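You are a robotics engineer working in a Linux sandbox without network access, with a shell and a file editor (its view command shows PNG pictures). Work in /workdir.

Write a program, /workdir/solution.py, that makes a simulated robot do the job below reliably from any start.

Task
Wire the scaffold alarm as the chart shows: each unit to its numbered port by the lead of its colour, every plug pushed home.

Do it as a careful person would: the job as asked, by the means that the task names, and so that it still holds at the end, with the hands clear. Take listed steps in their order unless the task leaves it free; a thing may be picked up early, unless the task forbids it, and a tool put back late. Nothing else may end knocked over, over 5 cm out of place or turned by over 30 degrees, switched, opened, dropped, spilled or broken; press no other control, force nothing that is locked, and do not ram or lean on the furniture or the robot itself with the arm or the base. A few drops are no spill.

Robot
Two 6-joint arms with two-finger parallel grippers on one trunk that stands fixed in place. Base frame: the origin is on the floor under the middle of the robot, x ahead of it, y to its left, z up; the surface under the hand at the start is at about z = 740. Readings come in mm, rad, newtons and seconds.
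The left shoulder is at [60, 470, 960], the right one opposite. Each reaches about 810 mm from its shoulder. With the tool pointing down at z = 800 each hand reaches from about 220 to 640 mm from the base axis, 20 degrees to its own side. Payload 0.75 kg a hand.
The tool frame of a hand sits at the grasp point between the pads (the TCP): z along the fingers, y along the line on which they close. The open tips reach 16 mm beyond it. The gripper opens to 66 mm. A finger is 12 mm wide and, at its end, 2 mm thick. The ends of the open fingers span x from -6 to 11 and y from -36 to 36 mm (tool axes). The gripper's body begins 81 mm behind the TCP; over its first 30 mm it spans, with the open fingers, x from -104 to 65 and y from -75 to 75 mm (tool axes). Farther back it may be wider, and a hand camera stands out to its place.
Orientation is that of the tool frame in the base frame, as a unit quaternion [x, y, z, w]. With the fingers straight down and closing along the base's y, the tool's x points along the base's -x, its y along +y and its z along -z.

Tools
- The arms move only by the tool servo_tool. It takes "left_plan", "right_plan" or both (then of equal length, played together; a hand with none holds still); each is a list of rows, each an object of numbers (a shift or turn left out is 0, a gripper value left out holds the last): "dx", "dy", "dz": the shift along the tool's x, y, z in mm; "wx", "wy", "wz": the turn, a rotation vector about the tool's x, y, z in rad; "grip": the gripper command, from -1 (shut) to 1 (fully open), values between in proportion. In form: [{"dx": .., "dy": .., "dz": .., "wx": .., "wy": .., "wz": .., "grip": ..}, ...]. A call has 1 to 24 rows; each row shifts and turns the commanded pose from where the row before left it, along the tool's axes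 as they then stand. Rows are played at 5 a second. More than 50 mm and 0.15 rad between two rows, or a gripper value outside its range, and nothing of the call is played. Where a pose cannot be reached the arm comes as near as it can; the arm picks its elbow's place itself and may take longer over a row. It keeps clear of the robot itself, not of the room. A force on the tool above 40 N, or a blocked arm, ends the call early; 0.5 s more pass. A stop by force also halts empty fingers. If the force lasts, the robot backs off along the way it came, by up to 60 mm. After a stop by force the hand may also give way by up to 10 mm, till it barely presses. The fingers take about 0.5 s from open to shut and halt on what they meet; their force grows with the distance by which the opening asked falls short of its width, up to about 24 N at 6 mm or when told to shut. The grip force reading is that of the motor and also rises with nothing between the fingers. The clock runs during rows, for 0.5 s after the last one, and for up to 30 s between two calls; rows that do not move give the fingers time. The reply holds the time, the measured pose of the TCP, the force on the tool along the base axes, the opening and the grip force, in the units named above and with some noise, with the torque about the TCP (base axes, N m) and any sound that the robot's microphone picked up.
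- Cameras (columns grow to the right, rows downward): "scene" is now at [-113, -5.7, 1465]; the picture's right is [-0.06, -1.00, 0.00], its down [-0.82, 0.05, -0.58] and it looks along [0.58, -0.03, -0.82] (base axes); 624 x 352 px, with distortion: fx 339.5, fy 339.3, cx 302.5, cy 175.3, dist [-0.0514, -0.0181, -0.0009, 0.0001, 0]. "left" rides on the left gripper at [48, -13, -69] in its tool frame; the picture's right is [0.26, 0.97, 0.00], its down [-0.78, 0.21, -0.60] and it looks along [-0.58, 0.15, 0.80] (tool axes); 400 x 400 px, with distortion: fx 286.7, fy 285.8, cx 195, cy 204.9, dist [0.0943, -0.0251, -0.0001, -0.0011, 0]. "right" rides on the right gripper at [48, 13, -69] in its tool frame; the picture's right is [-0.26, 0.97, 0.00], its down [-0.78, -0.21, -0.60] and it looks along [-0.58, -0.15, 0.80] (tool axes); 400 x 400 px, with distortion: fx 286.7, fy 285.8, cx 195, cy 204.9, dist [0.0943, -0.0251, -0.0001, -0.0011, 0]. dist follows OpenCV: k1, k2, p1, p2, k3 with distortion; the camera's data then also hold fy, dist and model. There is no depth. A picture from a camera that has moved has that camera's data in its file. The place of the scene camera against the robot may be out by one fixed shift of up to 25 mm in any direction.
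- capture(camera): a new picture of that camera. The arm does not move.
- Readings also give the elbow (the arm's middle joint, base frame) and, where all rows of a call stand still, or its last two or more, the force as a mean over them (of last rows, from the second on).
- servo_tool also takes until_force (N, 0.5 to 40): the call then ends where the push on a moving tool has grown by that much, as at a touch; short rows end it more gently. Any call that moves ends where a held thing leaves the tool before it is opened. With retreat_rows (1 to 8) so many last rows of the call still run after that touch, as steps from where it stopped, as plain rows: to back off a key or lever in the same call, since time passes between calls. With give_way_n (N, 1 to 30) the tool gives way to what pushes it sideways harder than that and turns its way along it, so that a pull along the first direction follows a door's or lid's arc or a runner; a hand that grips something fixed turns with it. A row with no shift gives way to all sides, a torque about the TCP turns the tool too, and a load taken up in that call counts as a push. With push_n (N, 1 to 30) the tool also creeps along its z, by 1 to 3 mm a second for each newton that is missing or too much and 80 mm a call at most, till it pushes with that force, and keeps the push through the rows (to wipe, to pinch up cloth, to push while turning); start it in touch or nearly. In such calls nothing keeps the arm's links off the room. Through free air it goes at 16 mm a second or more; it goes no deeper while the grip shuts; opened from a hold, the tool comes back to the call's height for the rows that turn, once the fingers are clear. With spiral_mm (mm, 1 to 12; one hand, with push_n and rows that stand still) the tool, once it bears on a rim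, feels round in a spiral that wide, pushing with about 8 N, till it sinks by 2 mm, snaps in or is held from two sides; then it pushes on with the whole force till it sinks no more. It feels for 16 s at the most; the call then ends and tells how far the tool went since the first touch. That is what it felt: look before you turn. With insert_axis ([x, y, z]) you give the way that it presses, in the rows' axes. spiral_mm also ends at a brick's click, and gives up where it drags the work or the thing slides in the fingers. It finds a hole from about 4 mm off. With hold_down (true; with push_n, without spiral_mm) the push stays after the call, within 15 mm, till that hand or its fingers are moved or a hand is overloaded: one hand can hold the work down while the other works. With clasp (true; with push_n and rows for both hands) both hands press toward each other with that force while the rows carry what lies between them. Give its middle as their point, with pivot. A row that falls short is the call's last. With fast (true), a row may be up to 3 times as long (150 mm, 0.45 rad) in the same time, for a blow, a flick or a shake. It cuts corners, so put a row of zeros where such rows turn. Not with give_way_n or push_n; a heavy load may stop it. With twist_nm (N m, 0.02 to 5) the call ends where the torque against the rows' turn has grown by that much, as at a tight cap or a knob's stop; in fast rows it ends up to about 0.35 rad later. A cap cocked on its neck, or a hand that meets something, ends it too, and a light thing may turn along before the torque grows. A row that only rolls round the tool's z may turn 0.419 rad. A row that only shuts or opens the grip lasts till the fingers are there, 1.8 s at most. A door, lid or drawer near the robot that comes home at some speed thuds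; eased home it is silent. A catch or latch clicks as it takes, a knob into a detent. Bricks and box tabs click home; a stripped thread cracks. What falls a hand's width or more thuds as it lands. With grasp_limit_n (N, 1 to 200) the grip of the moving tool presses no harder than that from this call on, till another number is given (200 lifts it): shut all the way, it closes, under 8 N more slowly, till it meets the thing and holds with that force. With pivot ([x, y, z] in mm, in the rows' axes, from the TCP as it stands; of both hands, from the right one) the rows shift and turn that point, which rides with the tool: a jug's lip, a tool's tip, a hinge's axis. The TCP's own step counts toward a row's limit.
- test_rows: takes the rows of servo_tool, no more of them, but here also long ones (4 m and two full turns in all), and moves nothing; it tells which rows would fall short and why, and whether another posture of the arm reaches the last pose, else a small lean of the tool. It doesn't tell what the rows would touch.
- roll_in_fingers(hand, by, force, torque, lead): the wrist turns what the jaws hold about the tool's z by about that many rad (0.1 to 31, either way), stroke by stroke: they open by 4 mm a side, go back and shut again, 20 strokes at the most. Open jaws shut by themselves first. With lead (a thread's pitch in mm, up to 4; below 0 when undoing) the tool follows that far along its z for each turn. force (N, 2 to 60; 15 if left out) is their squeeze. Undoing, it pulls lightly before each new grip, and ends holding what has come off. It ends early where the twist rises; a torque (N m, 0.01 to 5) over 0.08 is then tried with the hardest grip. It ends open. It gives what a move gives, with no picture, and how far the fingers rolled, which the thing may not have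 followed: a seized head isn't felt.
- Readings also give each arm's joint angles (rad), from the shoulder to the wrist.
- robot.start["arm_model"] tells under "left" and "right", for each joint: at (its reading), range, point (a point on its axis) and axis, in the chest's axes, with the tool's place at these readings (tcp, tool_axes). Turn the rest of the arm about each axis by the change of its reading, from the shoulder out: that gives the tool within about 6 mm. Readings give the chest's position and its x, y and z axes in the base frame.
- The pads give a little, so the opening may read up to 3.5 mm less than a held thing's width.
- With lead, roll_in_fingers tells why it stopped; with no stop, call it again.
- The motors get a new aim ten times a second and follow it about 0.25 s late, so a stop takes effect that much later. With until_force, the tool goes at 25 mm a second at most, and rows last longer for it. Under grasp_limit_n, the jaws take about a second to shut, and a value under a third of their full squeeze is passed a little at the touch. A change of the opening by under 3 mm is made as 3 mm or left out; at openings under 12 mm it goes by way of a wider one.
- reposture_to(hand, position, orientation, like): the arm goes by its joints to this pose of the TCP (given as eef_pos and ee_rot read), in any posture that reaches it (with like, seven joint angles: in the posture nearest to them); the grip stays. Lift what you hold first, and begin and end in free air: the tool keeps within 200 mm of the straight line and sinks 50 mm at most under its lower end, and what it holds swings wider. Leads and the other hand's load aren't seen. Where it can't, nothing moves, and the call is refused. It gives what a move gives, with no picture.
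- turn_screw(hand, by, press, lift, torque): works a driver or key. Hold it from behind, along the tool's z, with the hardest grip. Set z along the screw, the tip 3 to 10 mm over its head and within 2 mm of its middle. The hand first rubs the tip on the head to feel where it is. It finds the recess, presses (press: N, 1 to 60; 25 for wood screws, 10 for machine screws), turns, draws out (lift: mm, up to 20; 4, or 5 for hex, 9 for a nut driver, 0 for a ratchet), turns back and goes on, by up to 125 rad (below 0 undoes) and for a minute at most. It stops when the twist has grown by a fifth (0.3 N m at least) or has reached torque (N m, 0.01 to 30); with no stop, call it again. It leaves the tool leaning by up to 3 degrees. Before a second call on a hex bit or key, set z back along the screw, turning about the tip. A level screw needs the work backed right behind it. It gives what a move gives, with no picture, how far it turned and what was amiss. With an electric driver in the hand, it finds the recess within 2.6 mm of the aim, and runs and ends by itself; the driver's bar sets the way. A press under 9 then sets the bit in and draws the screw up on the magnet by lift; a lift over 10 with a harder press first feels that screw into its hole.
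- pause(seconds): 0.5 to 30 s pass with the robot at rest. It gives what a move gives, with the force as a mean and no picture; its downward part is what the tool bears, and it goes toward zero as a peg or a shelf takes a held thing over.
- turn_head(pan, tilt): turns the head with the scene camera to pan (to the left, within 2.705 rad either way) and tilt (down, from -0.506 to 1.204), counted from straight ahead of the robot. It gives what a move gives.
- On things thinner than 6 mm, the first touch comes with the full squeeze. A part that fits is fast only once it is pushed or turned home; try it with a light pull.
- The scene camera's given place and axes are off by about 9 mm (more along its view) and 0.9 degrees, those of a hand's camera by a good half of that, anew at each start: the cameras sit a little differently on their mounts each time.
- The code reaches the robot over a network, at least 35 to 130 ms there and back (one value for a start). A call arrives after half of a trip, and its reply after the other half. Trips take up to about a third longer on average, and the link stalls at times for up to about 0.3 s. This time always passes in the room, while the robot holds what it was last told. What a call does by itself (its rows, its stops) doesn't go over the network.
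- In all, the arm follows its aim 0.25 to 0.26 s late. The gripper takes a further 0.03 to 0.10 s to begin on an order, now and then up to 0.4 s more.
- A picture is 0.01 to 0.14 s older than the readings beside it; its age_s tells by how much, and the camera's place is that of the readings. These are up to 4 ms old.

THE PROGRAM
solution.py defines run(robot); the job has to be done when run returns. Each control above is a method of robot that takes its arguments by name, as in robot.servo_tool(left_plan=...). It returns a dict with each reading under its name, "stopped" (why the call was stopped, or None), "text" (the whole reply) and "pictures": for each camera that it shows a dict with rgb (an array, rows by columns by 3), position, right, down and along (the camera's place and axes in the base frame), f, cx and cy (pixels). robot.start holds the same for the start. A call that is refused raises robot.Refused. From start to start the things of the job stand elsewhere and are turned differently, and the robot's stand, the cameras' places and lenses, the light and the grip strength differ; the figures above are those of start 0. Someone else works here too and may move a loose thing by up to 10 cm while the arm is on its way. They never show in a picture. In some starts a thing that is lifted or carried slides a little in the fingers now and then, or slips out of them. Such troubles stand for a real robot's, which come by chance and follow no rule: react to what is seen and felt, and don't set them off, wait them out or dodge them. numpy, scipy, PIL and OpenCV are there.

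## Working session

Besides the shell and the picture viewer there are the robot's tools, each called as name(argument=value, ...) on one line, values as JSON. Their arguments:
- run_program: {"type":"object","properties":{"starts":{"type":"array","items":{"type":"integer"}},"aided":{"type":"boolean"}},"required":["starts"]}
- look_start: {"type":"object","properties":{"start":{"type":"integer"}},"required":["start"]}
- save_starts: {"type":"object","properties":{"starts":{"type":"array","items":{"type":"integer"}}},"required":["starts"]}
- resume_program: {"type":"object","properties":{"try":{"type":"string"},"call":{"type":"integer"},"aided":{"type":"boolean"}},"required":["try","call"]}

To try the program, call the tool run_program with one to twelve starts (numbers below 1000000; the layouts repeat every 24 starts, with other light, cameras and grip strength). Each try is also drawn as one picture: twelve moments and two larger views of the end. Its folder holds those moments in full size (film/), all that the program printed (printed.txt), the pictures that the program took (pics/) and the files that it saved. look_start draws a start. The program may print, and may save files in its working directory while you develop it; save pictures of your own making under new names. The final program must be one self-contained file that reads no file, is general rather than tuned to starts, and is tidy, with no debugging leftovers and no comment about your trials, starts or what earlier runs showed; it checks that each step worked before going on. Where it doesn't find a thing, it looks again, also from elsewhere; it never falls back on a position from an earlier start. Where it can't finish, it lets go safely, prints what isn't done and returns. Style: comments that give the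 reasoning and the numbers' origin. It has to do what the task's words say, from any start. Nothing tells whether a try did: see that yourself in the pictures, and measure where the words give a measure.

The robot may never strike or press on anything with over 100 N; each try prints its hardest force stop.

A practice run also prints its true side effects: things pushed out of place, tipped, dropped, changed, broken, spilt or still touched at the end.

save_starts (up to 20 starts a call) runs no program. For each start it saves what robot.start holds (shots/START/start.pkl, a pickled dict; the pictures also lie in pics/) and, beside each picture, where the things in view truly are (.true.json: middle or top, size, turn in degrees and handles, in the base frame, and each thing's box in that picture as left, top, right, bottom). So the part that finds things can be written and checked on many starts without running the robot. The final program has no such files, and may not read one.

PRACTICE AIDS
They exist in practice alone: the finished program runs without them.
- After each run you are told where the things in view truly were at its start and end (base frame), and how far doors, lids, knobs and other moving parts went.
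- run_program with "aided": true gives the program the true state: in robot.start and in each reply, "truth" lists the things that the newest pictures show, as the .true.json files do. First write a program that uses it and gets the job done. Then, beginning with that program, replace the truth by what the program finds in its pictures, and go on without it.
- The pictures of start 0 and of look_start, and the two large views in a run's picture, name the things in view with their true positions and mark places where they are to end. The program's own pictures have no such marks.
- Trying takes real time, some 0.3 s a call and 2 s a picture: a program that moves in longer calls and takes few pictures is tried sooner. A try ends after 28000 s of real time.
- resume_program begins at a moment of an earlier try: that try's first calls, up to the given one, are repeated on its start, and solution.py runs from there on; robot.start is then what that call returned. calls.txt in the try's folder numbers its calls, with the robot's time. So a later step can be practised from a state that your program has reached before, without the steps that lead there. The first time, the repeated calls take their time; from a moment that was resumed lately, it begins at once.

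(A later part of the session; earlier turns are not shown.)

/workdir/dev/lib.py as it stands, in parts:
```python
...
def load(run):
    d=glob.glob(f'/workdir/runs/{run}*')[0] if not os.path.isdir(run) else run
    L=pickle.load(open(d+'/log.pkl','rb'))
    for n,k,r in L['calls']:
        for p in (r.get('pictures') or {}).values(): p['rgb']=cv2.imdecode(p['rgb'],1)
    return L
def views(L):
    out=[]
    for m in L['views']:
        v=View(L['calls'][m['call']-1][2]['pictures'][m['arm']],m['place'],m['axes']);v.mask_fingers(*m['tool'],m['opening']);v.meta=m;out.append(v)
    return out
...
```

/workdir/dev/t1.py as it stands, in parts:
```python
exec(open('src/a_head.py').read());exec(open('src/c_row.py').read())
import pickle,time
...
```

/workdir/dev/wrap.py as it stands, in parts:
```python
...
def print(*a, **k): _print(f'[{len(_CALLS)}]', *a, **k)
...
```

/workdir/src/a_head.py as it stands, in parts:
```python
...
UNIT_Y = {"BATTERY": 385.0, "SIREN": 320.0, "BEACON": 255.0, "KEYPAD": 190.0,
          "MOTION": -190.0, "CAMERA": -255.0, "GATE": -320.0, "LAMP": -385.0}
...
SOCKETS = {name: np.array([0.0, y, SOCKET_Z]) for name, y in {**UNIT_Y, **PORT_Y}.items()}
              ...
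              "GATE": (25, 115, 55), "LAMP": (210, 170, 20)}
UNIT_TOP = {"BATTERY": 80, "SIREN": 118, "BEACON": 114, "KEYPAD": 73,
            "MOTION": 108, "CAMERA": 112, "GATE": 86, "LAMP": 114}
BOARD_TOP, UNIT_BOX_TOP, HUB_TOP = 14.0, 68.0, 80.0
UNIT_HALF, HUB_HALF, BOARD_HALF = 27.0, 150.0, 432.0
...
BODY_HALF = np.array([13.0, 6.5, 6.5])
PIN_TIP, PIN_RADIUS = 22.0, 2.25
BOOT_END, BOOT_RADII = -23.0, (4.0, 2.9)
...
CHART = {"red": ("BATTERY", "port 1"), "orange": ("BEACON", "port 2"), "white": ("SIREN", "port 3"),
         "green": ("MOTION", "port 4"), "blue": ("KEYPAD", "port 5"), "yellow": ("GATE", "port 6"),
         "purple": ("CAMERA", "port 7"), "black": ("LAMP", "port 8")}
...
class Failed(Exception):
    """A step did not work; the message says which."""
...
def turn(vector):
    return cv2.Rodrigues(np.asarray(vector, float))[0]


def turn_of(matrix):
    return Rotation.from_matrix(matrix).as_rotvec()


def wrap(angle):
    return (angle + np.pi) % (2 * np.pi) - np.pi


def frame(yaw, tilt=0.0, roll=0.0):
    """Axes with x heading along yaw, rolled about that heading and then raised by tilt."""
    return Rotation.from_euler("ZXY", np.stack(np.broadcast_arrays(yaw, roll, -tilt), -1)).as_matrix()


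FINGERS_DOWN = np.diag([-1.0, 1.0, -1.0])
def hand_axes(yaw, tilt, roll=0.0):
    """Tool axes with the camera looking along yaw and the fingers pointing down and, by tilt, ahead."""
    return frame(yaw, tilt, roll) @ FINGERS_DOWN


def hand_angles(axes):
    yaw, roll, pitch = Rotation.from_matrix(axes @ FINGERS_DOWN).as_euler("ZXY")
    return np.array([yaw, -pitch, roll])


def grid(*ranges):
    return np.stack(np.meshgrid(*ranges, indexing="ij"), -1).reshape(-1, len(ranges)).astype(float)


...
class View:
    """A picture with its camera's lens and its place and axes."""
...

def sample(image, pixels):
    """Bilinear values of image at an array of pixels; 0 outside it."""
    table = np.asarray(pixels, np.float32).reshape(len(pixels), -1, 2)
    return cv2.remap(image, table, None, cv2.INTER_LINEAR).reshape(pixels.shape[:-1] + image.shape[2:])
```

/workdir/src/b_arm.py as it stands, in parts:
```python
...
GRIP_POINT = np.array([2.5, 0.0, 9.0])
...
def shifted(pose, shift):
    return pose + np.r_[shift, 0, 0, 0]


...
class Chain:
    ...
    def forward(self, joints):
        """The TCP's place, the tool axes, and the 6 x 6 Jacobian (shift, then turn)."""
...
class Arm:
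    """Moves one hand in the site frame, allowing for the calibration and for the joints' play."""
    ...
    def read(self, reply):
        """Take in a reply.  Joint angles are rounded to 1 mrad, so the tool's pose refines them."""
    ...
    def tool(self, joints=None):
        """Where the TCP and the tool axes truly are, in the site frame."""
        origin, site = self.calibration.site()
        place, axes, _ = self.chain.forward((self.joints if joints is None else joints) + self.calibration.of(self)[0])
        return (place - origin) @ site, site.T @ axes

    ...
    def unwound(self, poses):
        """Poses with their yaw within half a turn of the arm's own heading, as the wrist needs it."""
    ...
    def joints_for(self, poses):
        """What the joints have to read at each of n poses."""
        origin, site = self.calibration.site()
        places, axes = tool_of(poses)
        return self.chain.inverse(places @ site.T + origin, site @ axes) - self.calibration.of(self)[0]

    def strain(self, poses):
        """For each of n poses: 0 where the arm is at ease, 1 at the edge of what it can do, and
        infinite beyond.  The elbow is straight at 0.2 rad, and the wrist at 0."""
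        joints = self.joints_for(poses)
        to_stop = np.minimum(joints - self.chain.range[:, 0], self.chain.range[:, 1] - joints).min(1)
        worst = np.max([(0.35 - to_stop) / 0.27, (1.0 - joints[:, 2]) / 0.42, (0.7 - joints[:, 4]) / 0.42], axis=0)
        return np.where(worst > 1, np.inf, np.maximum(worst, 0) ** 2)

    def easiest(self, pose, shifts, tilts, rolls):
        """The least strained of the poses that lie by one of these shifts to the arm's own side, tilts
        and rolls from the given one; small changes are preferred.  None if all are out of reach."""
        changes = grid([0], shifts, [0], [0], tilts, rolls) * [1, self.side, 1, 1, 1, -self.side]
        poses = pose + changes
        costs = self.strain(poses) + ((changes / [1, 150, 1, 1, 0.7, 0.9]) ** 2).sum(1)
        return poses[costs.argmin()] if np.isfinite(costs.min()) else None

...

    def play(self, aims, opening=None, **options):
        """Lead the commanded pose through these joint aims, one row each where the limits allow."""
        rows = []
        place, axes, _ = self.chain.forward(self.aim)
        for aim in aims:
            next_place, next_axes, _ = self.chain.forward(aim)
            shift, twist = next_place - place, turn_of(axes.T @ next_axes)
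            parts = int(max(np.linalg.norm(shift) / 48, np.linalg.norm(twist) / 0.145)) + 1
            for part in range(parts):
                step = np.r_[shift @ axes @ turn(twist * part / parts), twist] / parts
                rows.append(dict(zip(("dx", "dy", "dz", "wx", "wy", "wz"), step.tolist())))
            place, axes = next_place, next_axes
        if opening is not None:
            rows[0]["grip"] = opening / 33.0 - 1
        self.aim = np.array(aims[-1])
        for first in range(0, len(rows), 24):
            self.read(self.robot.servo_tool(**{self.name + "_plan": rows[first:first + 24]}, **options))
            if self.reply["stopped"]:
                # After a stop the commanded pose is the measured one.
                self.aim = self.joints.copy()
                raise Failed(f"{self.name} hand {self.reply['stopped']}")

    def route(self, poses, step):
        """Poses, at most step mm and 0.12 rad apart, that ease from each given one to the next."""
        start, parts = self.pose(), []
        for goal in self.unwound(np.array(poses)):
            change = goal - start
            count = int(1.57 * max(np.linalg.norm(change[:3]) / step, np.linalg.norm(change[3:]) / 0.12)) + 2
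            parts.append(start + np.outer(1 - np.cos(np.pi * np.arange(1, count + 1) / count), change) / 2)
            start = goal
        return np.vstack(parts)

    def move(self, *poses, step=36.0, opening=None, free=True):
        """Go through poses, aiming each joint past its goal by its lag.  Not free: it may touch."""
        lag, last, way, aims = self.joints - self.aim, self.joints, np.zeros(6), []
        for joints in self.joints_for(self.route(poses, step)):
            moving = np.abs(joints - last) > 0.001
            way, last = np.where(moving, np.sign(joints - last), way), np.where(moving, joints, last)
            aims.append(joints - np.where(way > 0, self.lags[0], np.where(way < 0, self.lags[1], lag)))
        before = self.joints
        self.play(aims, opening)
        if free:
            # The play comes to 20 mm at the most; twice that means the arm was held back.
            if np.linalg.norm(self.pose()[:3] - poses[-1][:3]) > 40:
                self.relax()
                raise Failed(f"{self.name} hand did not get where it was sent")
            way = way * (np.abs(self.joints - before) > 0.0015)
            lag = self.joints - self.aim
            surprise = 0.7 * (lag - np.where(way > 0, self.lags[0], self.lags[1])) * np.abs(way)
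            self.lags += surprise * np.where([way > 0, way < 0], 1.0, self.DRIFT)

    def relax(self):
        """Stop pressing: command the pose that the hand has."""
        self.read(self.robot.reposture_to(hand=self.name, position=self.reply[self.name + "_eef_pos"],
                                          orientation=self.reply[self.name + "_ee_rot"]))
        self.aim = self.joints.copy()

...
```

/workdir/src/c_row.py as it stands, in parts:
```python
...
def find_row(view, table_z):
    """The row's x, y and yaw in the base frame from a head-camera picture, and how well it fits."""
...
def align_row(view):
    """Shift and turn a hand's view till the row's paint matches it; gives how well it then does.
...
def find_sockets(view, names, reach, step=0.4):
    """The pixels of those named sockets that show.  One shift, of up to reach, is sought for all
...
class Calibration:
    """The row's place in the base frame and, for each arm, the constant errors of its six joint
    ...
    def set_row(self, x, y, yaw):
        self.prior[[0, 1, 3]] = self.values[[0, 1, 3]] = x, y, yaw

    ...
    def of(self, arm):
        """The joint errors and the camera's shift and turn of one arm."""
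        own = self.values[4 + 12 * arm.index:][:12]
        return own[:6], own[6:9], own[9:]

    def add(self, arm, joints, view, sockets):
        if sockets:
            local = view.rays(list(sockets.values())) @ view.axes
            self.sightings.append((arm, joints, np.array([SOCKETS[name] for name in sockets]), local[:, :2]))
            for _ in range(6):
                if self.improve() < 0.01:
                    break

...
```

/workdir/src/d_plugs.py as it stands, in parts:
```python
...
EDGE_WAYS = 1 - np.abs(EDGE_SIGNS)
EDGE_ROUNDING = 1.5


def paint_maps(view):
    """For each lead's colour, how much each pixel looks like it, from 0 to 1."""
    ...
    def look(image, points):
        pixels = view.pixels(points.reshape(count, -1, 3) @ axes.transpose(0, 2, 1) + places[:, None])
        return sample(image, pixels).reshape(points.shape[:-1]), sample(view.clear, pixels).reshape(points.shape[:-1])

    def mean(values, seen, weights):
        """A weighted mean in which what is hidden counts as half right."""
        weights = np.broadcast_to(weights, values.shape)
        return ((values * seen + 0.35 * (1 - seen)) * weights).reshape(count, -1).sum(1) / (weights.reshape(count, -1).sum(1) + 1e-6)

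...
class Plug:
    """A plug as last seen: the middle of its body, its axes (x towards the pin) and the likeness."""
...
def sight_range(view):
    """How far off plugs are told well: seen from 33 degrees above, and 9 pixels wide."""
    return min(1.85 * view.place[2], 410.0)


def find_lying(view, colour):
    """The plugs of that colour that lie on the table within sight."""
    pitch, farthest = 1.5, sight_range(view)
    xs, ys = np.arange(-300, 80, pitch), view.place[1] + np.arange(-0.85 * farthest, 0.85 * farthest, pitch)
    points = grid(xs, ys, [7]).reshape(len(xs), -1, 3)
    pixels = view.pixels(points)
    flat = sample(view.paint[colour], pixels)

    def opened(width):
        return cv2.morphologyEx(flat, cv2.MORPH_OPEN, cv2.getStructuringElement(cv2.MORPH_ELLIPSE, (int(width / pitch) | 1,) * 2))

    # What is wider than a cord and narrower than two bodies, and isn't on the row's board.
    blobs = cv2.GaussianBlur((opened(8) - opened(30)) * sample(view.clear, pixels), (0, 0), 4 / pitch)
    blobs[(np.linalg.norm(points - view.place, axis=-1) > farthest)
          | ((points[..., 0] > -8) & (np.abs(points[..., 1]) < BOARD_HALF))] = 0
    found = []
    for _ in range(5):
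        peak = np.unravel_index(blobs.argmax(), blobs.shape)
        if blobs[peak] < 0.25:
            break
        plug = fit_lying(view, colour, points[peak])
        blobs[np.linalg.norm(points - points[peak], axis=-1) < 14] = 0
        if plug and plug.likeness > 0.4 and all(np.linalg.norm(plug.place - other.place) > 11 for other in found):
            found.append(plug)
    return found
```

View /workdir/m1.png

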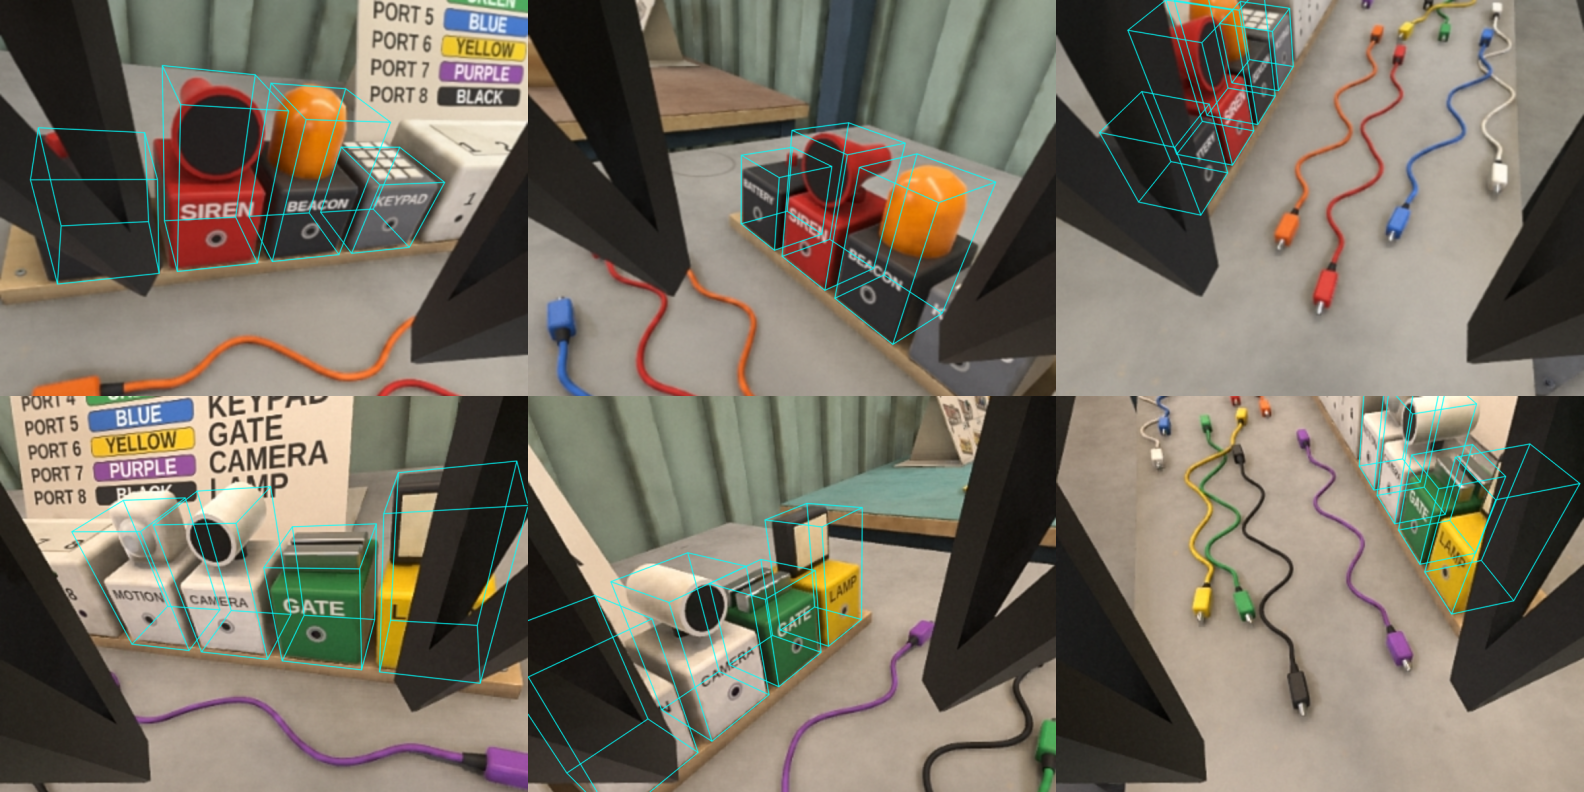

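```bash
cd /workdir; python3 - <<'E'
s=open('src/a_head.py').read()
old=s[s.index('UNIT_TOP = {'):s.index('BOARD_TOP, UNIT_BOX_TOP')]
s=s.replace(old,'''# What stands on each unit's box: the x of its front and the z of its top.
UNIT_TOP = {"BATTERY": (8, 80), "SIREN": (-2, 118), "BEACON": (6, 114), "KEYPAD": (0, 73),
            "MOTION": (4, 108), "CAMERA": (-5, 112), "GATE": (8, 86), "LAMP": (8, 114)}
''')
s=s.replace('''

def sample(image, pixels):''','''
    def hide(self, corners):
        """Mark the pixels that a convex thing with these corners covers."""
        pixels = self.pixels(corners)
        pixels = pixels[pixels[:, 0] != -99]
        if len(pixels) > 2:
            cv2.fillConvexPoly(self.clear, cv2.convexHull(np.int32(np.round(pixels))), 0.0)

    def shows(self, points):
        """The share of these points that is in the picture and not marked as hidden."""
        return sample(self.clear, self.pixels(points)).mean()


def sample(image, pixels):''')
open('src/a_head.py','w').write(s)
s=open('src/b_arm.py').read()
old=s[s.index('    def strain('):s.index('    def easiest(')]
s=s.replace(old,'''    def strain(self, poses):
        """For each of n poses: 0 where the arm is at ease and 1 at the edge of what it does well: a
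        joint near its stop, the elbow nearly straight (at 0.2 rad) or the wrist (at 0)."""
        joints = self.joints_for(poses)
        to_stop = np.minimum(joints - self.chain.range[:, 0], self.chain.range[:, 1] - joints).min(1)
        return np.max([(0.35 - to_stop) / 0.25, (1.0 - joints[:, 2]) / 0.42, (0.7 - joints[:, 4]) / 0.42, 0 * to_stop], axis=0)

    def effort(self, poses):
        strain = self.strain(poses)
        return np.where(strain > 1, np.inf, strain ** 2)

''').replace("costs = self.strain(poses) + ((","costs = self.effort(poses) + ((")
old=s[s.index('    def play('):s.index('    def route(')]
s=s.replace(old,'''    def rows_to(self, aims, longest=48.0, widest=0.145):
        """Rows that lead the commanded pose through these joint aims, one each if the limits allow."""
        rows = []
        place, axes, _ = self.chain.forward(self.aim)
        for aim in aims:
            next_place, next_axes, _ = self.chain.forward(aim)
            shift, twist = next_place - place, turn_of(axes.T @ next_axes)
            parts = int(max(np.linalg.norm(shift) / longest, np.linalg.norm(twist) / widest)) + 1
            for part in range(parts):
                step = np.r_[shift @ axes @ turn(twist * part / parts), twist] / parts
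                rows.append(dict(zip(("dx", "dy", "dz", "wx", "wy", "wz"), step.tolist())))
            place, axes = next_place, next_axes
        return rows

    def may_go(self, poses):
        """Whether the robot, which keeps clear of its own body, would let the hand go through poses."""
        rows = self.rows_to(self.joints_for(np.array(poses)), 1000.0, 1.0)
        return "fall short" not in self.robot.test_rows(**{self.name + "_plan": rows})["text"]

    def play(self, aims, opening=None):
        rows = self.rows_to(aims)
        if opening is not None:
            rows[0]["grip"] = opening / 33.0 - 1
        self.aim = np.array(aims[-1])
        for first in range(0, len(rows), 24):
            self.read(self.robot.servo_tool(**{self.name + "_plan": rows[first:first + 24]}))
            if self.reply["stopped"]:
                # After a stop the commanded pose is the measured one.
                self.aim = self.joints.copy()
                raise Failed(self.reply["stopped"])

''')
s=s.replace('''                self.relax()
                raise''','''                self.reset_aim()
                raise''')
old=s[s.index('    def relax('):]
s=s.replace(old,'''    def reset_aim(self):
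        """Command the pose that the hand has, whatever was commanded before."""
        self.read(self.robot.reposture_to(hand=self.name, position=self.reply[self.name + "_eef_pos"],
                                          orientation=self.reply[self.name + "_ee_rot"]))
        self.aim = self.joints.copy()

    def relax(self):
        """Stop pressing: aim each joint at the middle of its play."""
        self.play([self.joints - self.lags.mean(0)] * 2)

    def grip(self, opening):
        self.play([self.aim] * 3, opening)
''')
open('src/b_arm.py','w').write(s)
E
cat > src/e_bench.py <<'E'


# ---------------------------------------------------------------------------------------------
# What is on the table, and the room that it leaves for a hand

def finger_points(opening):
    """Points on the outer edges of both fingers, in tool axes from the grip point."""
    back, across, side = grid([0, 6, 12, 19, 27, 37, 50, 68, 86], [0, 0.5, 1], [-1, 1]).T
    x = (-2 - 0.39 * back) * (1 - across) + (8 + 0.3 * back) * across
    return np.column_stack([x, side * (opening / 2 + np.minimum(1.5 + 0.38 * back, 27)), 16.5 - back]) - GRIP_POINT


# The rest of the hand: the fingers' rail, the camera, the motor and the wrist.
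PALM_POINTS = np.vstack([grid([-37, -6, 25], np.linspace(-75, 75, 9), [-72, -104]), grid([42, 65], [-25, 25], [-68, -92]),
                         grid([-104, -80, -55], [-30, 0, 30], [-90, -135]), grid([-40, 40], [-40, 40], [-135, -190])]) - GRIP_POINT

# Boxes, each by its lowest and highest corner.
ROW_BOXES = [[(-4, -BOARD_HALF, -50), (80, BOARD_HALF, BOARD_TOP)], [(0, -HUB_HALF, 0), (80, HUB_HALF, HUB_TOP)]]
ROW_BOXES += [[(x, y - UNIT_HALF, 0), (60, y + UNIT_HALF, top)]
              for name, y in UNIT_Y.items() for x, top in ((0, UNIT_BOX_TOP), UNIT_TOP[name])]

# The robot keeps a hand off the plate that carries its arms: as test_rows tells, off all that is
# behind this x of the base frame and under this height over the table.
PLATE_X, PLATE_TOP = 180.0, 110.0


def seated_box(socket):
    return [SOCKETS[socket] + [BOOT_END - BODY_HALF[0], -7.5, -7.5], SOCKETS[socket] + [0, 7.5, 7.5]]


def corners(box):
    return np.where(grid([0, 1], [0, 1], [0, 1]) > 0, box[1], box[0])


class Bench:
    """Which sockets are filled and where the loose plugs were last seen."""

    def __init__(self, calibration):
        self.calibration = calibration
        self.seated = set()
        self.loose = {colour: [] for colour in CHART}

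    def open_sockets(self, colour):
        return [socket for socket in CHART[colour] if socket not in self.seated]

    def clearance(self, poses, opening, leave_out=None):
        """For each of n poses, the hand's least distance from the row, the seated plugs and the
        robot's plate, and that of its palm from the table."""
        axes = hand_axes(poses[:, 3], poses[:, 4], poses[:, 5])
        points = np.float32(np.vstack([PALM_POINTS, finger_points(opening)]) @ axes.transpose(0, 2, 1) + poses[:, None, :3])
        origin, site = self.calibration.site()
        least = np.minimum(points[:, :len(PALM_POINTS), 2].min(1) - 8,
                           np.maximum(points @ site[0] + origin[0] - PLATE_X, points[..., 2] - PLATE_TOP).min(1))
        lowest, highest = points.min(1), points.max(1)
        for low, high in np.float32(ROW_BOXES + [seated_box(socket) for socket in self.seated - {leave_out}]):
            near = np.all((highest > low - 15) & (lowest < high + 15), axis=1)
            beyond = np.maximum(low - points[near], points[near] - high)
            distance = np.linalg.norm(np.maximum(beyond, 0), axis=-1) + np.minimum(beyond.max(-1), 0)
            least[near] = np.minimum(least[near], distance.min(1))
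        return np.minimum(least, 15.0)

    def crowding(self, poses, opening):
        """A cost for passing close: infinite under 3 mm, which is twice what a hand is placed to."""
        room = self.clearance(poses, opening)
        return np.where(room < 3, np.inf, (np.maximum(9 - room, 0) / 8) ** 2)

    def take_in(self, view):
        """Update the loose plugs from a view: forget those that it should show, add those it does."""
        for socket in self.seated:
            view.hide(corners(seated_box(socket)))
        body = corners([-BODY_HALF, BODY_HALF])
        for colour, known in self.loose.items():
            wanted = len(self.open_sockets(colour))
            if not wanted:
                continue
            found = find_lying(view, colour)
            for plug in known:
                same = [other for other in found if np.linalg.norm(other.place - plug.place) < 27]
                in_sight = np.linalg.norm(plug.place - view.place) < 0.85 * sight_range(view)
                if in_sight and view.shows(plug.place + body @ plug.axes.T) > 0.9:
                    continue
                # A glimpse from afar or past a finger doesn't replace a better sight.
                if all(other.likeness < plug.likeness - 0.1 for other in same):
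                    found = [other for other in found if other not in same] + [plug]
            self.loose[colour] = sorted(found, key=lambda plug: -plug.likeness)[:wanted]
E
python3 - <<'E'
s=open('/workdir/src/d_plugs.py').read()
s=s.replace('''        if plug and plug.likeness > 0.4 and all(np.linalg.norm(plug.place - other.place) > 11 for other in found):
            found.append(plug)
    return found''','''        if plug and plug.likeness > LEAST_LIKENESS:
            found.append(plug)
    # Two plugs of one lead never overlap; a poorer fit beside a better one is the same plug.
    return [plug for plug in found if not any(other.likeness > plug.likeness and np.linalg.norm(plug.place - other.place) < 27
                                              for other in found)]''')
s=s.replace("EDGE_ROUNDING = 1.5\n","EDGE_ROUNDING = 1.5\n# A plug in clear view scores 0.75 or more; bends of cord and shadows reach 0.6.\nLEAST_LIKENESS = 0.62\n")
open('/workdir/src/d_plugs.py','w').write(s)
E
cat > src/f_plan.py <<'E'


# ---------------------------------------------------------------------------------------------
# Choosing poses

# The fingers' opening on the way, when coming down over a plug (4 mm to spare on each side) and
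# when letting go.
WAY_OPENING, GRASP_OPENING, RELEASE_OPENING = 36.0, 21.0, 22.0
# A plug stays level, so the hand has one tilt from the table to the socket.  Under 12 degrees the
# fingers lean against the row, over 40 the camera meets the table.
TILTS = np.radians([12, 16, 20, 24, 28, 32, 36, 40])


def grasp_poses(places, yaws, tilts, rolls, gap=0.0):
    """Poses with the fingers astride plugs that lie at places, and their tips gap over the table."""
    angles = np.column_stack(np.broadcast_arrays(yaws, tilts, rolls))
    tips = finger_points(GRASP_OPENING)[:6] @ hand_axes(*angles.T).transpose(0, 2, 1)
    up = frame(angles[:, 0], 0.0, angles[:, 2])[:, :, 2]
    rise = (gap - tips[..., 2].min(1) - np.asarray(places)[..., 2]) / up[:, 2]
    return np.column_stack([places + up * rise[:, None], angles])


def hover_poses(grasps):
    """Above and behind grasps, where the camera sees the plug well under the fingertips."""
    heading = frame(grasps[:, 3])[:, :, 0]
    return grasps + np.column_stack([52 * Z - 18 * heading, np.zeros((len(grasps), 3))])


def grasp_options(arm, bench, place, yaw, tilts):
    """The poses for taking a plug with each of these tilts and with several rolls, and their costs.
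    A rolled hand gets past the row or the robot's plate but holds the plug less deeply."""
    tilt, roll = grid(tilts, np.radians([0, -8, 8, -16, 16, -24, 24, -32, 32, -40, 40])).T
    poses = grasp_poses(place, yaw, tilt, roll)
    costs = arm.effort(poses) + 0.3 * arm.effort(hover_poses(poses)) + (roll / 0.3) ** 2 + ((tilt - 0.38) / 0.6) ** 2
    able = np.isfinite(costs)
    costs[able] += bench.crowding(poses[able], GRASP_OPENING)
    return poses, costs


def insert_options(arm, bench, socket, tilts):
    """For each tilt, the best roll about the plug's axis for pushing it into socket, and its cost."""
    tilt, roll = grid(tilts, np.radians(np.arange(-48, 49, 6))).T
    home = np.column_stack([np.tile(SOCKETS[socket] - X * BODY_HALF[0], (len(tilt), 1)), 0 * tilt, tilt, roll])
    # Under a push, the commanded pose lies some 25 mm beyond the true one.
    costs = np.max([arm.effort(shifted(home, X * along)) for along in (-35, 0, 12)], axis=0) + (roll / 0.9) ** 2
    able = np.isfinite(costs)
    costs[able] += bench.crowding(home[able], RELEASE_OPENING)
    costs = costs.reshape(len(tilts), -1)
    return roll[costs.argmin(1)], costs.min(1)


def way_to(arm, bench, goal, height, opening, leave_out=None):
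    """Poses that lead to goal at this height or over it, clear of things and within the arm's
    reach; None if there are none.  Ways that go higher, that turn farther from the row or that
    tilt the hand less meanwhile are tried in that order of extra effort."""
    start, goal = arm.pose(), arm.unwound(goal)
    ends = np.array([start, goal])
    room = min(7.0, bench.clearance(ends, opening, leave_out).min() - 1)
    ways = grid([0, 15, 35, 70, 120], [0, 55, 80, 110], [0, 0.2, 0.4])
    for rise, back, upright in ways[np.argsort(ways @ [1.0, 0.4, 120.0])]:
        raised = np.maximum(ends, [-np.inf, -np.inf, height + rise, -np.inf, -np.inf, -np.inf])
        drawn = raised - [0, 0, 0, 0, upright, 0]
        if back:
            drawn[:, 0] = np.minimum(drawn[:, 0], -back)
        poses, last = [], start
        for pose in (raised[0], drawn[0], drawn[1], raised[1]):
            if min(np.abs((pose - other) * [1, 1, 1, 100, 100, 100]).max() for other in (last, goal)) > 3:
                poses.append(pose)
                last = pose
        route = arm.route(poses + [goal], 20.0)
        if arm.strain(route).max() < 1.2 and bench.clearance(route, opening, leave_out).min() > room:
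            return poses + [goal]
    return None
E
cat > src/g_job.py <<'E'


# ---------------------------------------------------------------------------------------------
# The job

TABLE_Z = 740.0

# Poses for the left hand (the right one's are mirrored).  The first looks at the units from a safe
# height; the others see sockets from many sides, which is what tells the wrist's errors apart.
CALIBRATION_POSES = [(-170, 290, 190, 0, 0.2, 0), (-120, 350, 120, -0.6, 0.35, 0), (-95, 285, 75, 0, 0.35, 0),
                     (-120, 190, 130, 0.65, 0.35, 0), (-95, 100, 70, 0, 0.45, 0), (-100, 10, 80, 0, 0.45, -0.2),
                     (-120, 170, 115, -0.8, 0.35, 0)]
# Looking along the row from 170 mm up, a picture shows the table's whole depth and 200 mm of its length.
SWEEP_POSES = [(-140, y, 170, -np.pi / 2, 0, 0) for y in (130, 280, 430, 590)]


class Job:
    def __init__(self, robot):
        self.robot = robot
        self.calibration = Calibration(TABLE_Z)
        self.bench = Bench(self.calibration)
        self.arms = [Arm(robot, index, self.calibration) for index in (0, 1)]
        self.busy = None
        self.held = None
        self.failures = {socket: 0 for socket in SOCKETS}

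    # -- getting about

    def park(self, arm):
        """Put a hand up in front of its shoulder, out of the head camera's view of the row."""
        origin, site = self.calibration.site()
        pose = np.r_[(np.array([300, 400 * arm.side, TABLE_Z + 260]) - origin) @ site, 0, 0, 0]
        arm.move(*(self.busy and way_to(arm, self.bench, pose, 130, arm.opening) or [pose]), step=45)
        self.busy = None

    def travel(self, arm, goal, height, opening=None, step=40.0):
        """Only one arm is over the table at a time."""
        if self.busy not in (None, arm):
            self.park(self.busy)
        self.busy = arm
        way = way_to(arm, self.bench, goal, height, max(arm.opening, opening or 0))
        if way is None:
            raise Failed(f"no clear way for the {arm.name} hand")
        arm.move(*way, step=step, opening=opening)

    def visit(self, arm, pose):
        """Take the open hand to about this pose, given for the left one; False if it can't go there."""
        pose = arm.easiest(np.multiply(pose, [1, arm.side, 1, arm.side, 1, arm.side]),
                           np.arange(0, 150, 20), np.arange(-0.3, 0.31, 0.1), np.arange(0, 0.5, 0.1))
        if pose is not None:
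            self.travel(arm, pose, 70, 66.0)
        return pose is not None

    # -- looking

    def locate_row(self):
        for arm in self.arms:
            self.park(arm)
        for pan, tilt in ((0.0, 0.85), (0.3, 0.75), (-0.3, 0.75), (0.0, 1.0)):
            self.robot.turn_head(pan=pan, tilt=tilt)
            row, quality = find_row(View(self.robot.capture(camera="scene")["pictures"]["scene"]), TABLE_Z)
            print('row', row, quality)  #dbg
            if quality > 0.5:
                return self.calibration.set_row(*row)
        raise Failed("the row of units was not found")

    def calibrate(self, arm):
        counted = 0
        for pose in CALIBRATION_POSES:
            if self.visit(arm, pose):
                view = arm.look()
                if counted < 2 and align_row(view) < 0.45:
                    continue
                sockets = find_sockets(view, SOCKETS, 12)
                self.calibration.add(arm, arm.joints, view, sockets)
                counted += len(sockets)
        print('calibrated', arm.name, counted, round(self.calibration.miss, 2), self.calibration.values[:4], np.concatenate(self.calibration.of(arm)) * ([1e3] * 6 + [1] * 3 + [1e3] * 3))  #dbg
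        if counted < 10 or self.calibration.miss > 0.8:
            raise Failed(f"the {arm.name} arm could not be calibrated")

    def observe(self, arm):
        view = arm.look()
        view.paint = paint_maps(view)
        self.bench.take_in(view)
        return view

    def sweep(self, arm):
        for pose in SWEEP_POSES:
            if self.visit(arm, pose):
                self.observe(arm)
        print('swept', {c: [(p.place[:2].round().tolist(), round(np.degrees(p.yaw)), round(float(p.likeness), 2)) for p in ps] for c, ps in self.bench.loose.items() if self.bench.open_sockets(c)})  #dbg

    # -- planning

    def direct_options(self, place, yaw, socket):
        """Ways to take a plug to socket in one grasp, the easiest first: cost, arm, grasp and roll."""
        options = []
        for arm in self.arms:
            poses, costs = grasp_options(arm, self.bench, place, yaw, TILTS)
            rolls, insert_costs = (np.repeat(values, len(poses) // len(TILTS)) for values in insert_options(arm, self.bench, socket, TILTS))
            options += [option for option in zip(costs + insert_costs, [arm] * len(poses), poses, rolls) if np.isfinite(option[0])]
        return sorted(options, key=lambda option: option[0])

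    # -- handling

    def hover(self, arm, plug, grasp):
        """Look at a plug from just above a grasp, and give it as it lies now."""
        self.travel(arm, hover_poses(grasp[None])[0], 65, WAY_OPENING)
        self.observe(arm)
        for seen in self.bench.loose[plug.colour]:
            if seen is not plug and np.linalg.norm(seen.place - plug.place) < 60:
                return seen
        self.bench.loose[plug.colour] = [other for other in self.bench.loose[plug.colour] if other is not plug]
        raise Failed(f"the {plug.colour} plug is no longer where it was")

    def pick(self, arm, plug, grasp):
        down = grasp_poses(plug.place, plug.yaw, *grasp[4:])[0]
        arm.move(shifted(down, 30 * Z), opening=GRASP_OPENING, step=20)
        arm.move(shifted(down, 16 * Z), step=8)
        free = arm.force()[2]
        for gap in (8, 3.5, 0.5, -1.5):
            arm.move(shifted(down, gap * Z), step=8, free=gap > 5)
            off = arm.pose()[:3] - down[:3]
            print('   down', gap, (off @ frame(plug.yaw)).round(1), round(arm.force()[2] - free))  #dbg
            if off[2] > gap + 1 and arm.force()[2] > free + 6:
                arm.relax()
                break
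        if off[2] > 8:
            raise Failed(f"the fingers didn't get down beside the {plug.colour} plug")
        self.bench.loose[plug.colour].remove(plug)
        arm.grip(0.0)
        place, axes = arm.tool()
        self.held = Plug(plug.colour, (plug.place - place) @ axes * [1, 0, 1], turn(Y * -arm.pose()[4]).T @ FINGERS_DOWN, 0)
        print('   width', arm.opening, 'held', self.held.place, self.held.axes[:, 0], 'F', arm.force().round())  #dbg
        arm.look()  #dbg
        if not 10 < arm.opening < 17.5:
            raise Failed(f"the fingers didn't close on the {plug.colour} plug")

    def pin_pose(self, socket, roll, depth, aside=(0, 0)):
        """The pose that puts the held plug square to socket, its pin that deep in it."""
        along = self.held.axes[:, 0]
        axes = hand_axes(0.0, np.arctan2(along[2], -along[0]), roll)
        axes = turn(np.cross(axes @ along, X)) @ axes
        pin = self.held.place + along * PIN_TIP
        return np.r_[SOCKETS[socket] + np.r_[depth, aside] - axes @ (pin - GRIP_POINT), hand_angles(axes)]

    def pin_place(self, arm, socket):
        place, axes = arm.tool()
        return place + axes @ (self.held.place + self.held.axes[:, 0] * PIN_TIP) - SOCKETS[socket]

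    def push(self, arm, socket, roll, aside):
        """Push the pin in along its axis.  Each joint is aimed past its place by what the wanted
        force bends it, for a soft arm merely sent ahead would push aslant.  True once it is home."""
        for depth in (-12, -6, -2):
            arm.move(self.pin_pose(socket, roll, depth, aside), step=8)
            print('   near', depth, self.pin_place(arm, socket).round(1))  #dbg
        lag = arm.joints_for(self.pin_pose(socket, roll, -2, aside)[None])[0] - arm.aim
        free = arm.force()  #dbg
        site = self.calibration.site()[1]
        home = False
        for depth, force, least in ((2, 0, -9), (4, 3, -9), (5, 7, 1.5), (6, 11, 2), (7, 15, 2.5), (8, 19, 2.5), (9, 23, 2.5), (9, 27, 2.5), (9, 31, 2.5)):
            joints = arm.joints_for(self.pin_pose(socket, roll, depth, aside)[None])[0]
            _, axes, jacobian = arm.chain.forward(joints + self.calibration.of(arm)[0])
            push = site[:, 0] * force
            torques = np.r_[push, np.cross(axes @ self.held.place, push)] @ jacobian / 1000
            arm.play([joints - lag + torques * Arm.SOFTNESS / 1000])
            print('   push', depth, force, self.pin_place(arm, socket).round(1), (arm.force() - free).round(), 'SNAP' * ("snap" in arm.reply["text"]))  #dbg
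            if home:
                return True
            home = "snap" in arm.reply["text"]
            if not home and self.pin_place(arm, socket)[0] < least:
                return False
        return home

    def insert(self, arm, socket, roll):
        self.travel(arm, self.pin_pose(socket, roll, -24), 55, step=30)
        print('   carried', arm.opening, self.pin_place(arm, socket).round(1))  #dbg
        arm.look()  #dbg
        for aside in ((0, 0), (0, 2.4), (0, -2.4), (2.4, 0), (-2.4, 0)):
            if self.push(arm, socket, roll, aside):
                break
            arm.look()  #dbg
            arm.move(self.pin_pose(socket, roll, -20), step=10, free=False)
            arm.look()  #dbg
        else:
            raise Failed(f"the {self.held.colour} plug didn't go into {socket}")
        arm.relax()
        arm.look()  #dbg
        arm.grip(RELEASE_OPENING)
        self.held = None
        self.bench.seated.add(socket)
        pose = arm.pose()
        up = frame(0.0, 0.0, pose[5])[:, 2]
        arm.move(shifted(pose, 20 * up - 8 * X), shifted(pose, 20 * up - 40 * X + 20 * Z), step=15)
        arm.look()  #dbg

    def let_go(self):
        """After a failure: lay down what is held, open, and lift the hand off the table."""
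        arm = self.busy
        if arm is None:
            return
        pose = arm.pose()
        if self.held and pose[2] > 16:
            pose[0] = min(pose[0], -70)
            arm.move(pose, np.r_[pose[:2], 11, pose[3:5], 0], step=15, free=False)
        self.held = None
        arm.grip(RELEASE_OPENING)
        arm.move(shifted(arm.pose(), 45 * Z), step=20)

    def next_task(self):
        """The plug to do next and its socket.  A lead's second end follows its first; else leads
        nearer the row go first, so that none is carried over another."""
        tasks = []
        for colour, (unit_socket, port) in CHART.items():
            side = np.sign(UNIT_Y[unit_socket])
            sockets = self.bench.open_sockets(colour)
            plugs = sorted(self.bench.loose[colour], key=lambda plug: -side * plug.place[1])
            if sockets and len(plugs) == len(sockets) and self.failures[sockets[-1]] < 3:
                # The side that is farther from the hub goes first, while the ports leave it room to roll.
                later = side * self.calibration.values[1] > 0
                cost = 1000 * later + 500 * len(sockets) - np.mean([plug.place[0] for plug in plugs])
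                tasks.append((cost, plugs[-1], sockets[-1]))
        return min(tasks, key=lambda task: task[0])[1:] if tasks else None

    def connect(self, plug, socket):
        for _ in range(3):
            options = self.direct_options(plug.place, plug.yaw, socket)
            if not options:
                raise Failed(f"the {plug.colour} plug is out of reach")
            cost, arm, grasp, roll = options[0]
            print('PLUG', plug.colour, socket, plug.place.round(), round(np.degrees(plug.yaw)), round(float(plug.likeness), 2), arm.name, 'cost', round(cost, 2), 'tilt, roll', np.degrees(grasp[4:]).round(), round(np.degrees(roll)))  #dbg
            seen = self.hover(arm, plug, grasp)
            still = np.linalg.norm(seen.place - plug.place) < 7 and abs(wrap(seen.yaw - plug.yaw)) < 0.2
            plug = seen
            if still:
                break
        print('   seen', plug.place.round(1), round(np.degrees(plug.yaw)), round(float(plug.likeness), 2), plug.axes[2].round(2))  #dbg
        self.pick(arm, plug, grasp)
        self.insert(arm, socket, roll)

    def wire(self):
        self.locate_row()
        order = self.arms if self.calibration.values[1] > 0 else self.arms[::-1]
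        for arm in order:
            self.calibrate(arm)
            self.sweep(arm)
        sweeps = 0
        while len(self.bench.seated) < len(SOCKETS) and sweeps < 6:
            task = self.next_task()
            if task is None:
                sweeps += 1
                self.sweep(self.arms[sweeps % 2])
                continue
            try:
                self.connect(*task)
            except Failed as failure:
                print(failure)
                self.failures[task[1]] += 1
                self.let_go()
                if len(self.bench.loose[task[0].colour]) < len(self.bench.open_sockets(task[0].colour)):
                    self.sweep(self.busy)
        self.park(self.busy)
        print('missing', set(SOCKETS) - self.bench.seated)  #dbg


def run(robot):
    Job(robot).wire()
E
cat > dev/t5.py <<'E'
exec(open('dev/lib.py').read())
for r in sys.argv[1:]:
    L=load('010_start'+r);V=views(L)
    class Rb: start=L['start']
    job=Job(Rb);job.calibration.values=L['views'][-1]['cal'];t=time.time()
    for i in list(range(7,11))+list(range(22,26)):
        v=V[i];v.paint=paint_maps(v);job.bench.take_in(v)
    print('start',r,job.calibration.values[:4],time.time()-t)
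    while (task:=job.next_task()):
        p,s=task;t=time.time();o=job.direct_options(p.place,p.yaw,s)
        print(p.colour,s,p.place.round(),round(np.degrees(p.yaw)),round(float(p.likeness),2),*([o[0][1].name,round(o[0][0],2),np.degrees(o[0][2][4:]).round(),round(np.degrees(o[0][3]))] if o else ['NONE']),round(time.time()-t,2))
        if o:
            _,a,g,roll=o[0];a.joints=a.joints_for(g[None])[0]
            pl,ax=a.tool();job.held=Plug(p.colour,(p.place-pl)@ax*[1,0,1],turn(Y*-a.pose()[4]).T@FINGERS_DOWN,0)
            w=way_to(a,job.bench,job.pin_pose(s,roll,-24),55,13)
            if w is None or len(w)>3: print('    way',None if w is None else np.array(w).round(1).tolist())
            assert abs((ax@job.held.axes)[:,0]@frame(p.yaw)[:,0]-1)<1e-3,(ax@job.held.axes)
        job.bench.seated.add(s);job.bench.loose[p.colour].remove(p)
    print('left',set(SOCKETS)-job.bench.seated)
E
python3 dev/t5.py 42 16
```

```text
start 42 [449.45 -97.64 737.14   0.01] 12.031015872955322
orange port 2 [-53.  40.   7.] -93 0.9 left 0.78 [20.  8.] -12 0.03
orange BEACON [-34. 404.   7.] 88 0.96 left 1.12 [16. -8.] 6 0.03
red port 1 [-111.   63.    7.] -89 0.93 left 0.24 [20.  0.] -6 0.03
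red BATTERY [-122.  428.    7.] 93 0.89 left 0.29 [24.  0.] 18 0.03
white port 3 [-199.  118.    7.] -94 0.79 left 1.16 [24. -8.] -12 0.03
white SIREN [-181.  483.    7.] 88 0.94 left 0.5 [24.  0.] 12 0.03
blue port 5 [-229.   22.    7.] -98 0.8 right 2.17 [ 20. -24.] 0 0.03
blue KEYPAD [-171.  383.   10.] 82 0.79 left 0.17 [24.  0.] 0 0.03
purple port 7 [-37. -58.   7.] 86 0.87 right 1.23 [20. -8.] -6 0.03
purple CAMERA [ -67. -422.    7.] -96 1.0 NONE 0.03
black port 8 [-165.   -4.    8.] 94 0.94 right 0.59 [20.  8.] -6 0.03
black LAMP [-136. -365.    7.] -86 0.99 right 0.55 [24.  0.] 30 0.03
    way [[-135.7, -365.4, 70.0, -1.5, 0.4, -0.0], [-135.7, -365.4, 70.0, -1.5, 0.2, -0.0], [-46.0, -386.2, 70.0, -0.0, 0.2, 0.5], [-46.0, -386.2, 70.0, -0.0, 0.4, 0.5], [-46.0, -386.2, 38.1, -0.0, 0.4, 0.5]]
green port 4 [-158.  -66.    8.] 91 0.82 right 0.53 [24.  8.] 0 0.03
green MOTION [-150. -431.    8.] -90 1.02 right 0.41 [28.  0.] -18 0.03
yellow port 6 [-207.  -46.    7.] 91 0.83 right 1.15 [20. 16.] -6 0.03
yellow GATE [-212. -412.    8.] -89 0.69 right 1.57 [ 24. -16.] 30 0.03
    way [[-210.5, -411.6, 55.0, -1.6, 0.4, -0.3], [-210.5, -411.6, 55.0, -1.6, 0.2, -0.3], [-46.0, -322.3, 55.0, -0.0, 0.2, 0.5], [-46.0, -322.3, 55.0, -0.0, 0.4, 0.5], [-46.0, -322.3, 40.1, -0.0, 0.4, 0.5]]
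left set()
start 16 [551.3   -5.51 740.2   -0.01] 11.318235874176025
orange port 2 [-83.  54.   7.] -100 0.74 left 0.46 [24.  8.] -6 0.02
orange BEACON [-43. 412.   8.] 85 0.9 left 0.69 [16. -8.] 6 0.03
red port 1 [-120.   85.    8.] -96 0.77 left 0.17 [24.  0.] 0 0.03
red BATTERY [-104.  446.    7.] 88 0.92 left 0.34 [24.  0.] 18 0.03
white port 3 [-193.  133.    7.] -100 0.75 left 0.6 [32.  0.] -6 0.02
white SIREN [-146.  493.    7.] 84 1.0 left 0.53 [24.  0.] 12 0.03
blue port 5 [-191.   16.    8.] -98 0.92 left 1.14 [24.  0.] -30 0.02
blue KEYPAD [-154.  374.    7.] 85 0.9 left 0.17 [24.  0.] 6 0.03
purple port 7 [-26. -70.   7.] 87 0.86 right 1.38 [ 20. -16.] 6 0.02
purple CAMERA [ -39. -435.    8.] -94 0.96 NONE 0.03
green port 4 [ -30. -140.    9.] 80 0.8 NONE 0.03
green MOTION [ -59. -501.    7.] -94 0.99 right 0.18 [24.  0.] -6 0.03
black port 8 [-111.  -54.    8.] 94 0.89 right 0.16 [24.  0.] 0 0.03
black LAMP [ -94. -415.    7.] -89 0.92 right 0.42 [24.  0.] -18 0.03
yellow port 6 [-178.  -48.    7.] 88 0.76 right 0.69 [24.  0.] 6 0.03
yellow GATE [-198. -413.    8.] -94 0.78 right 0.39 [28.  0.] -18 0.03
left set()
```

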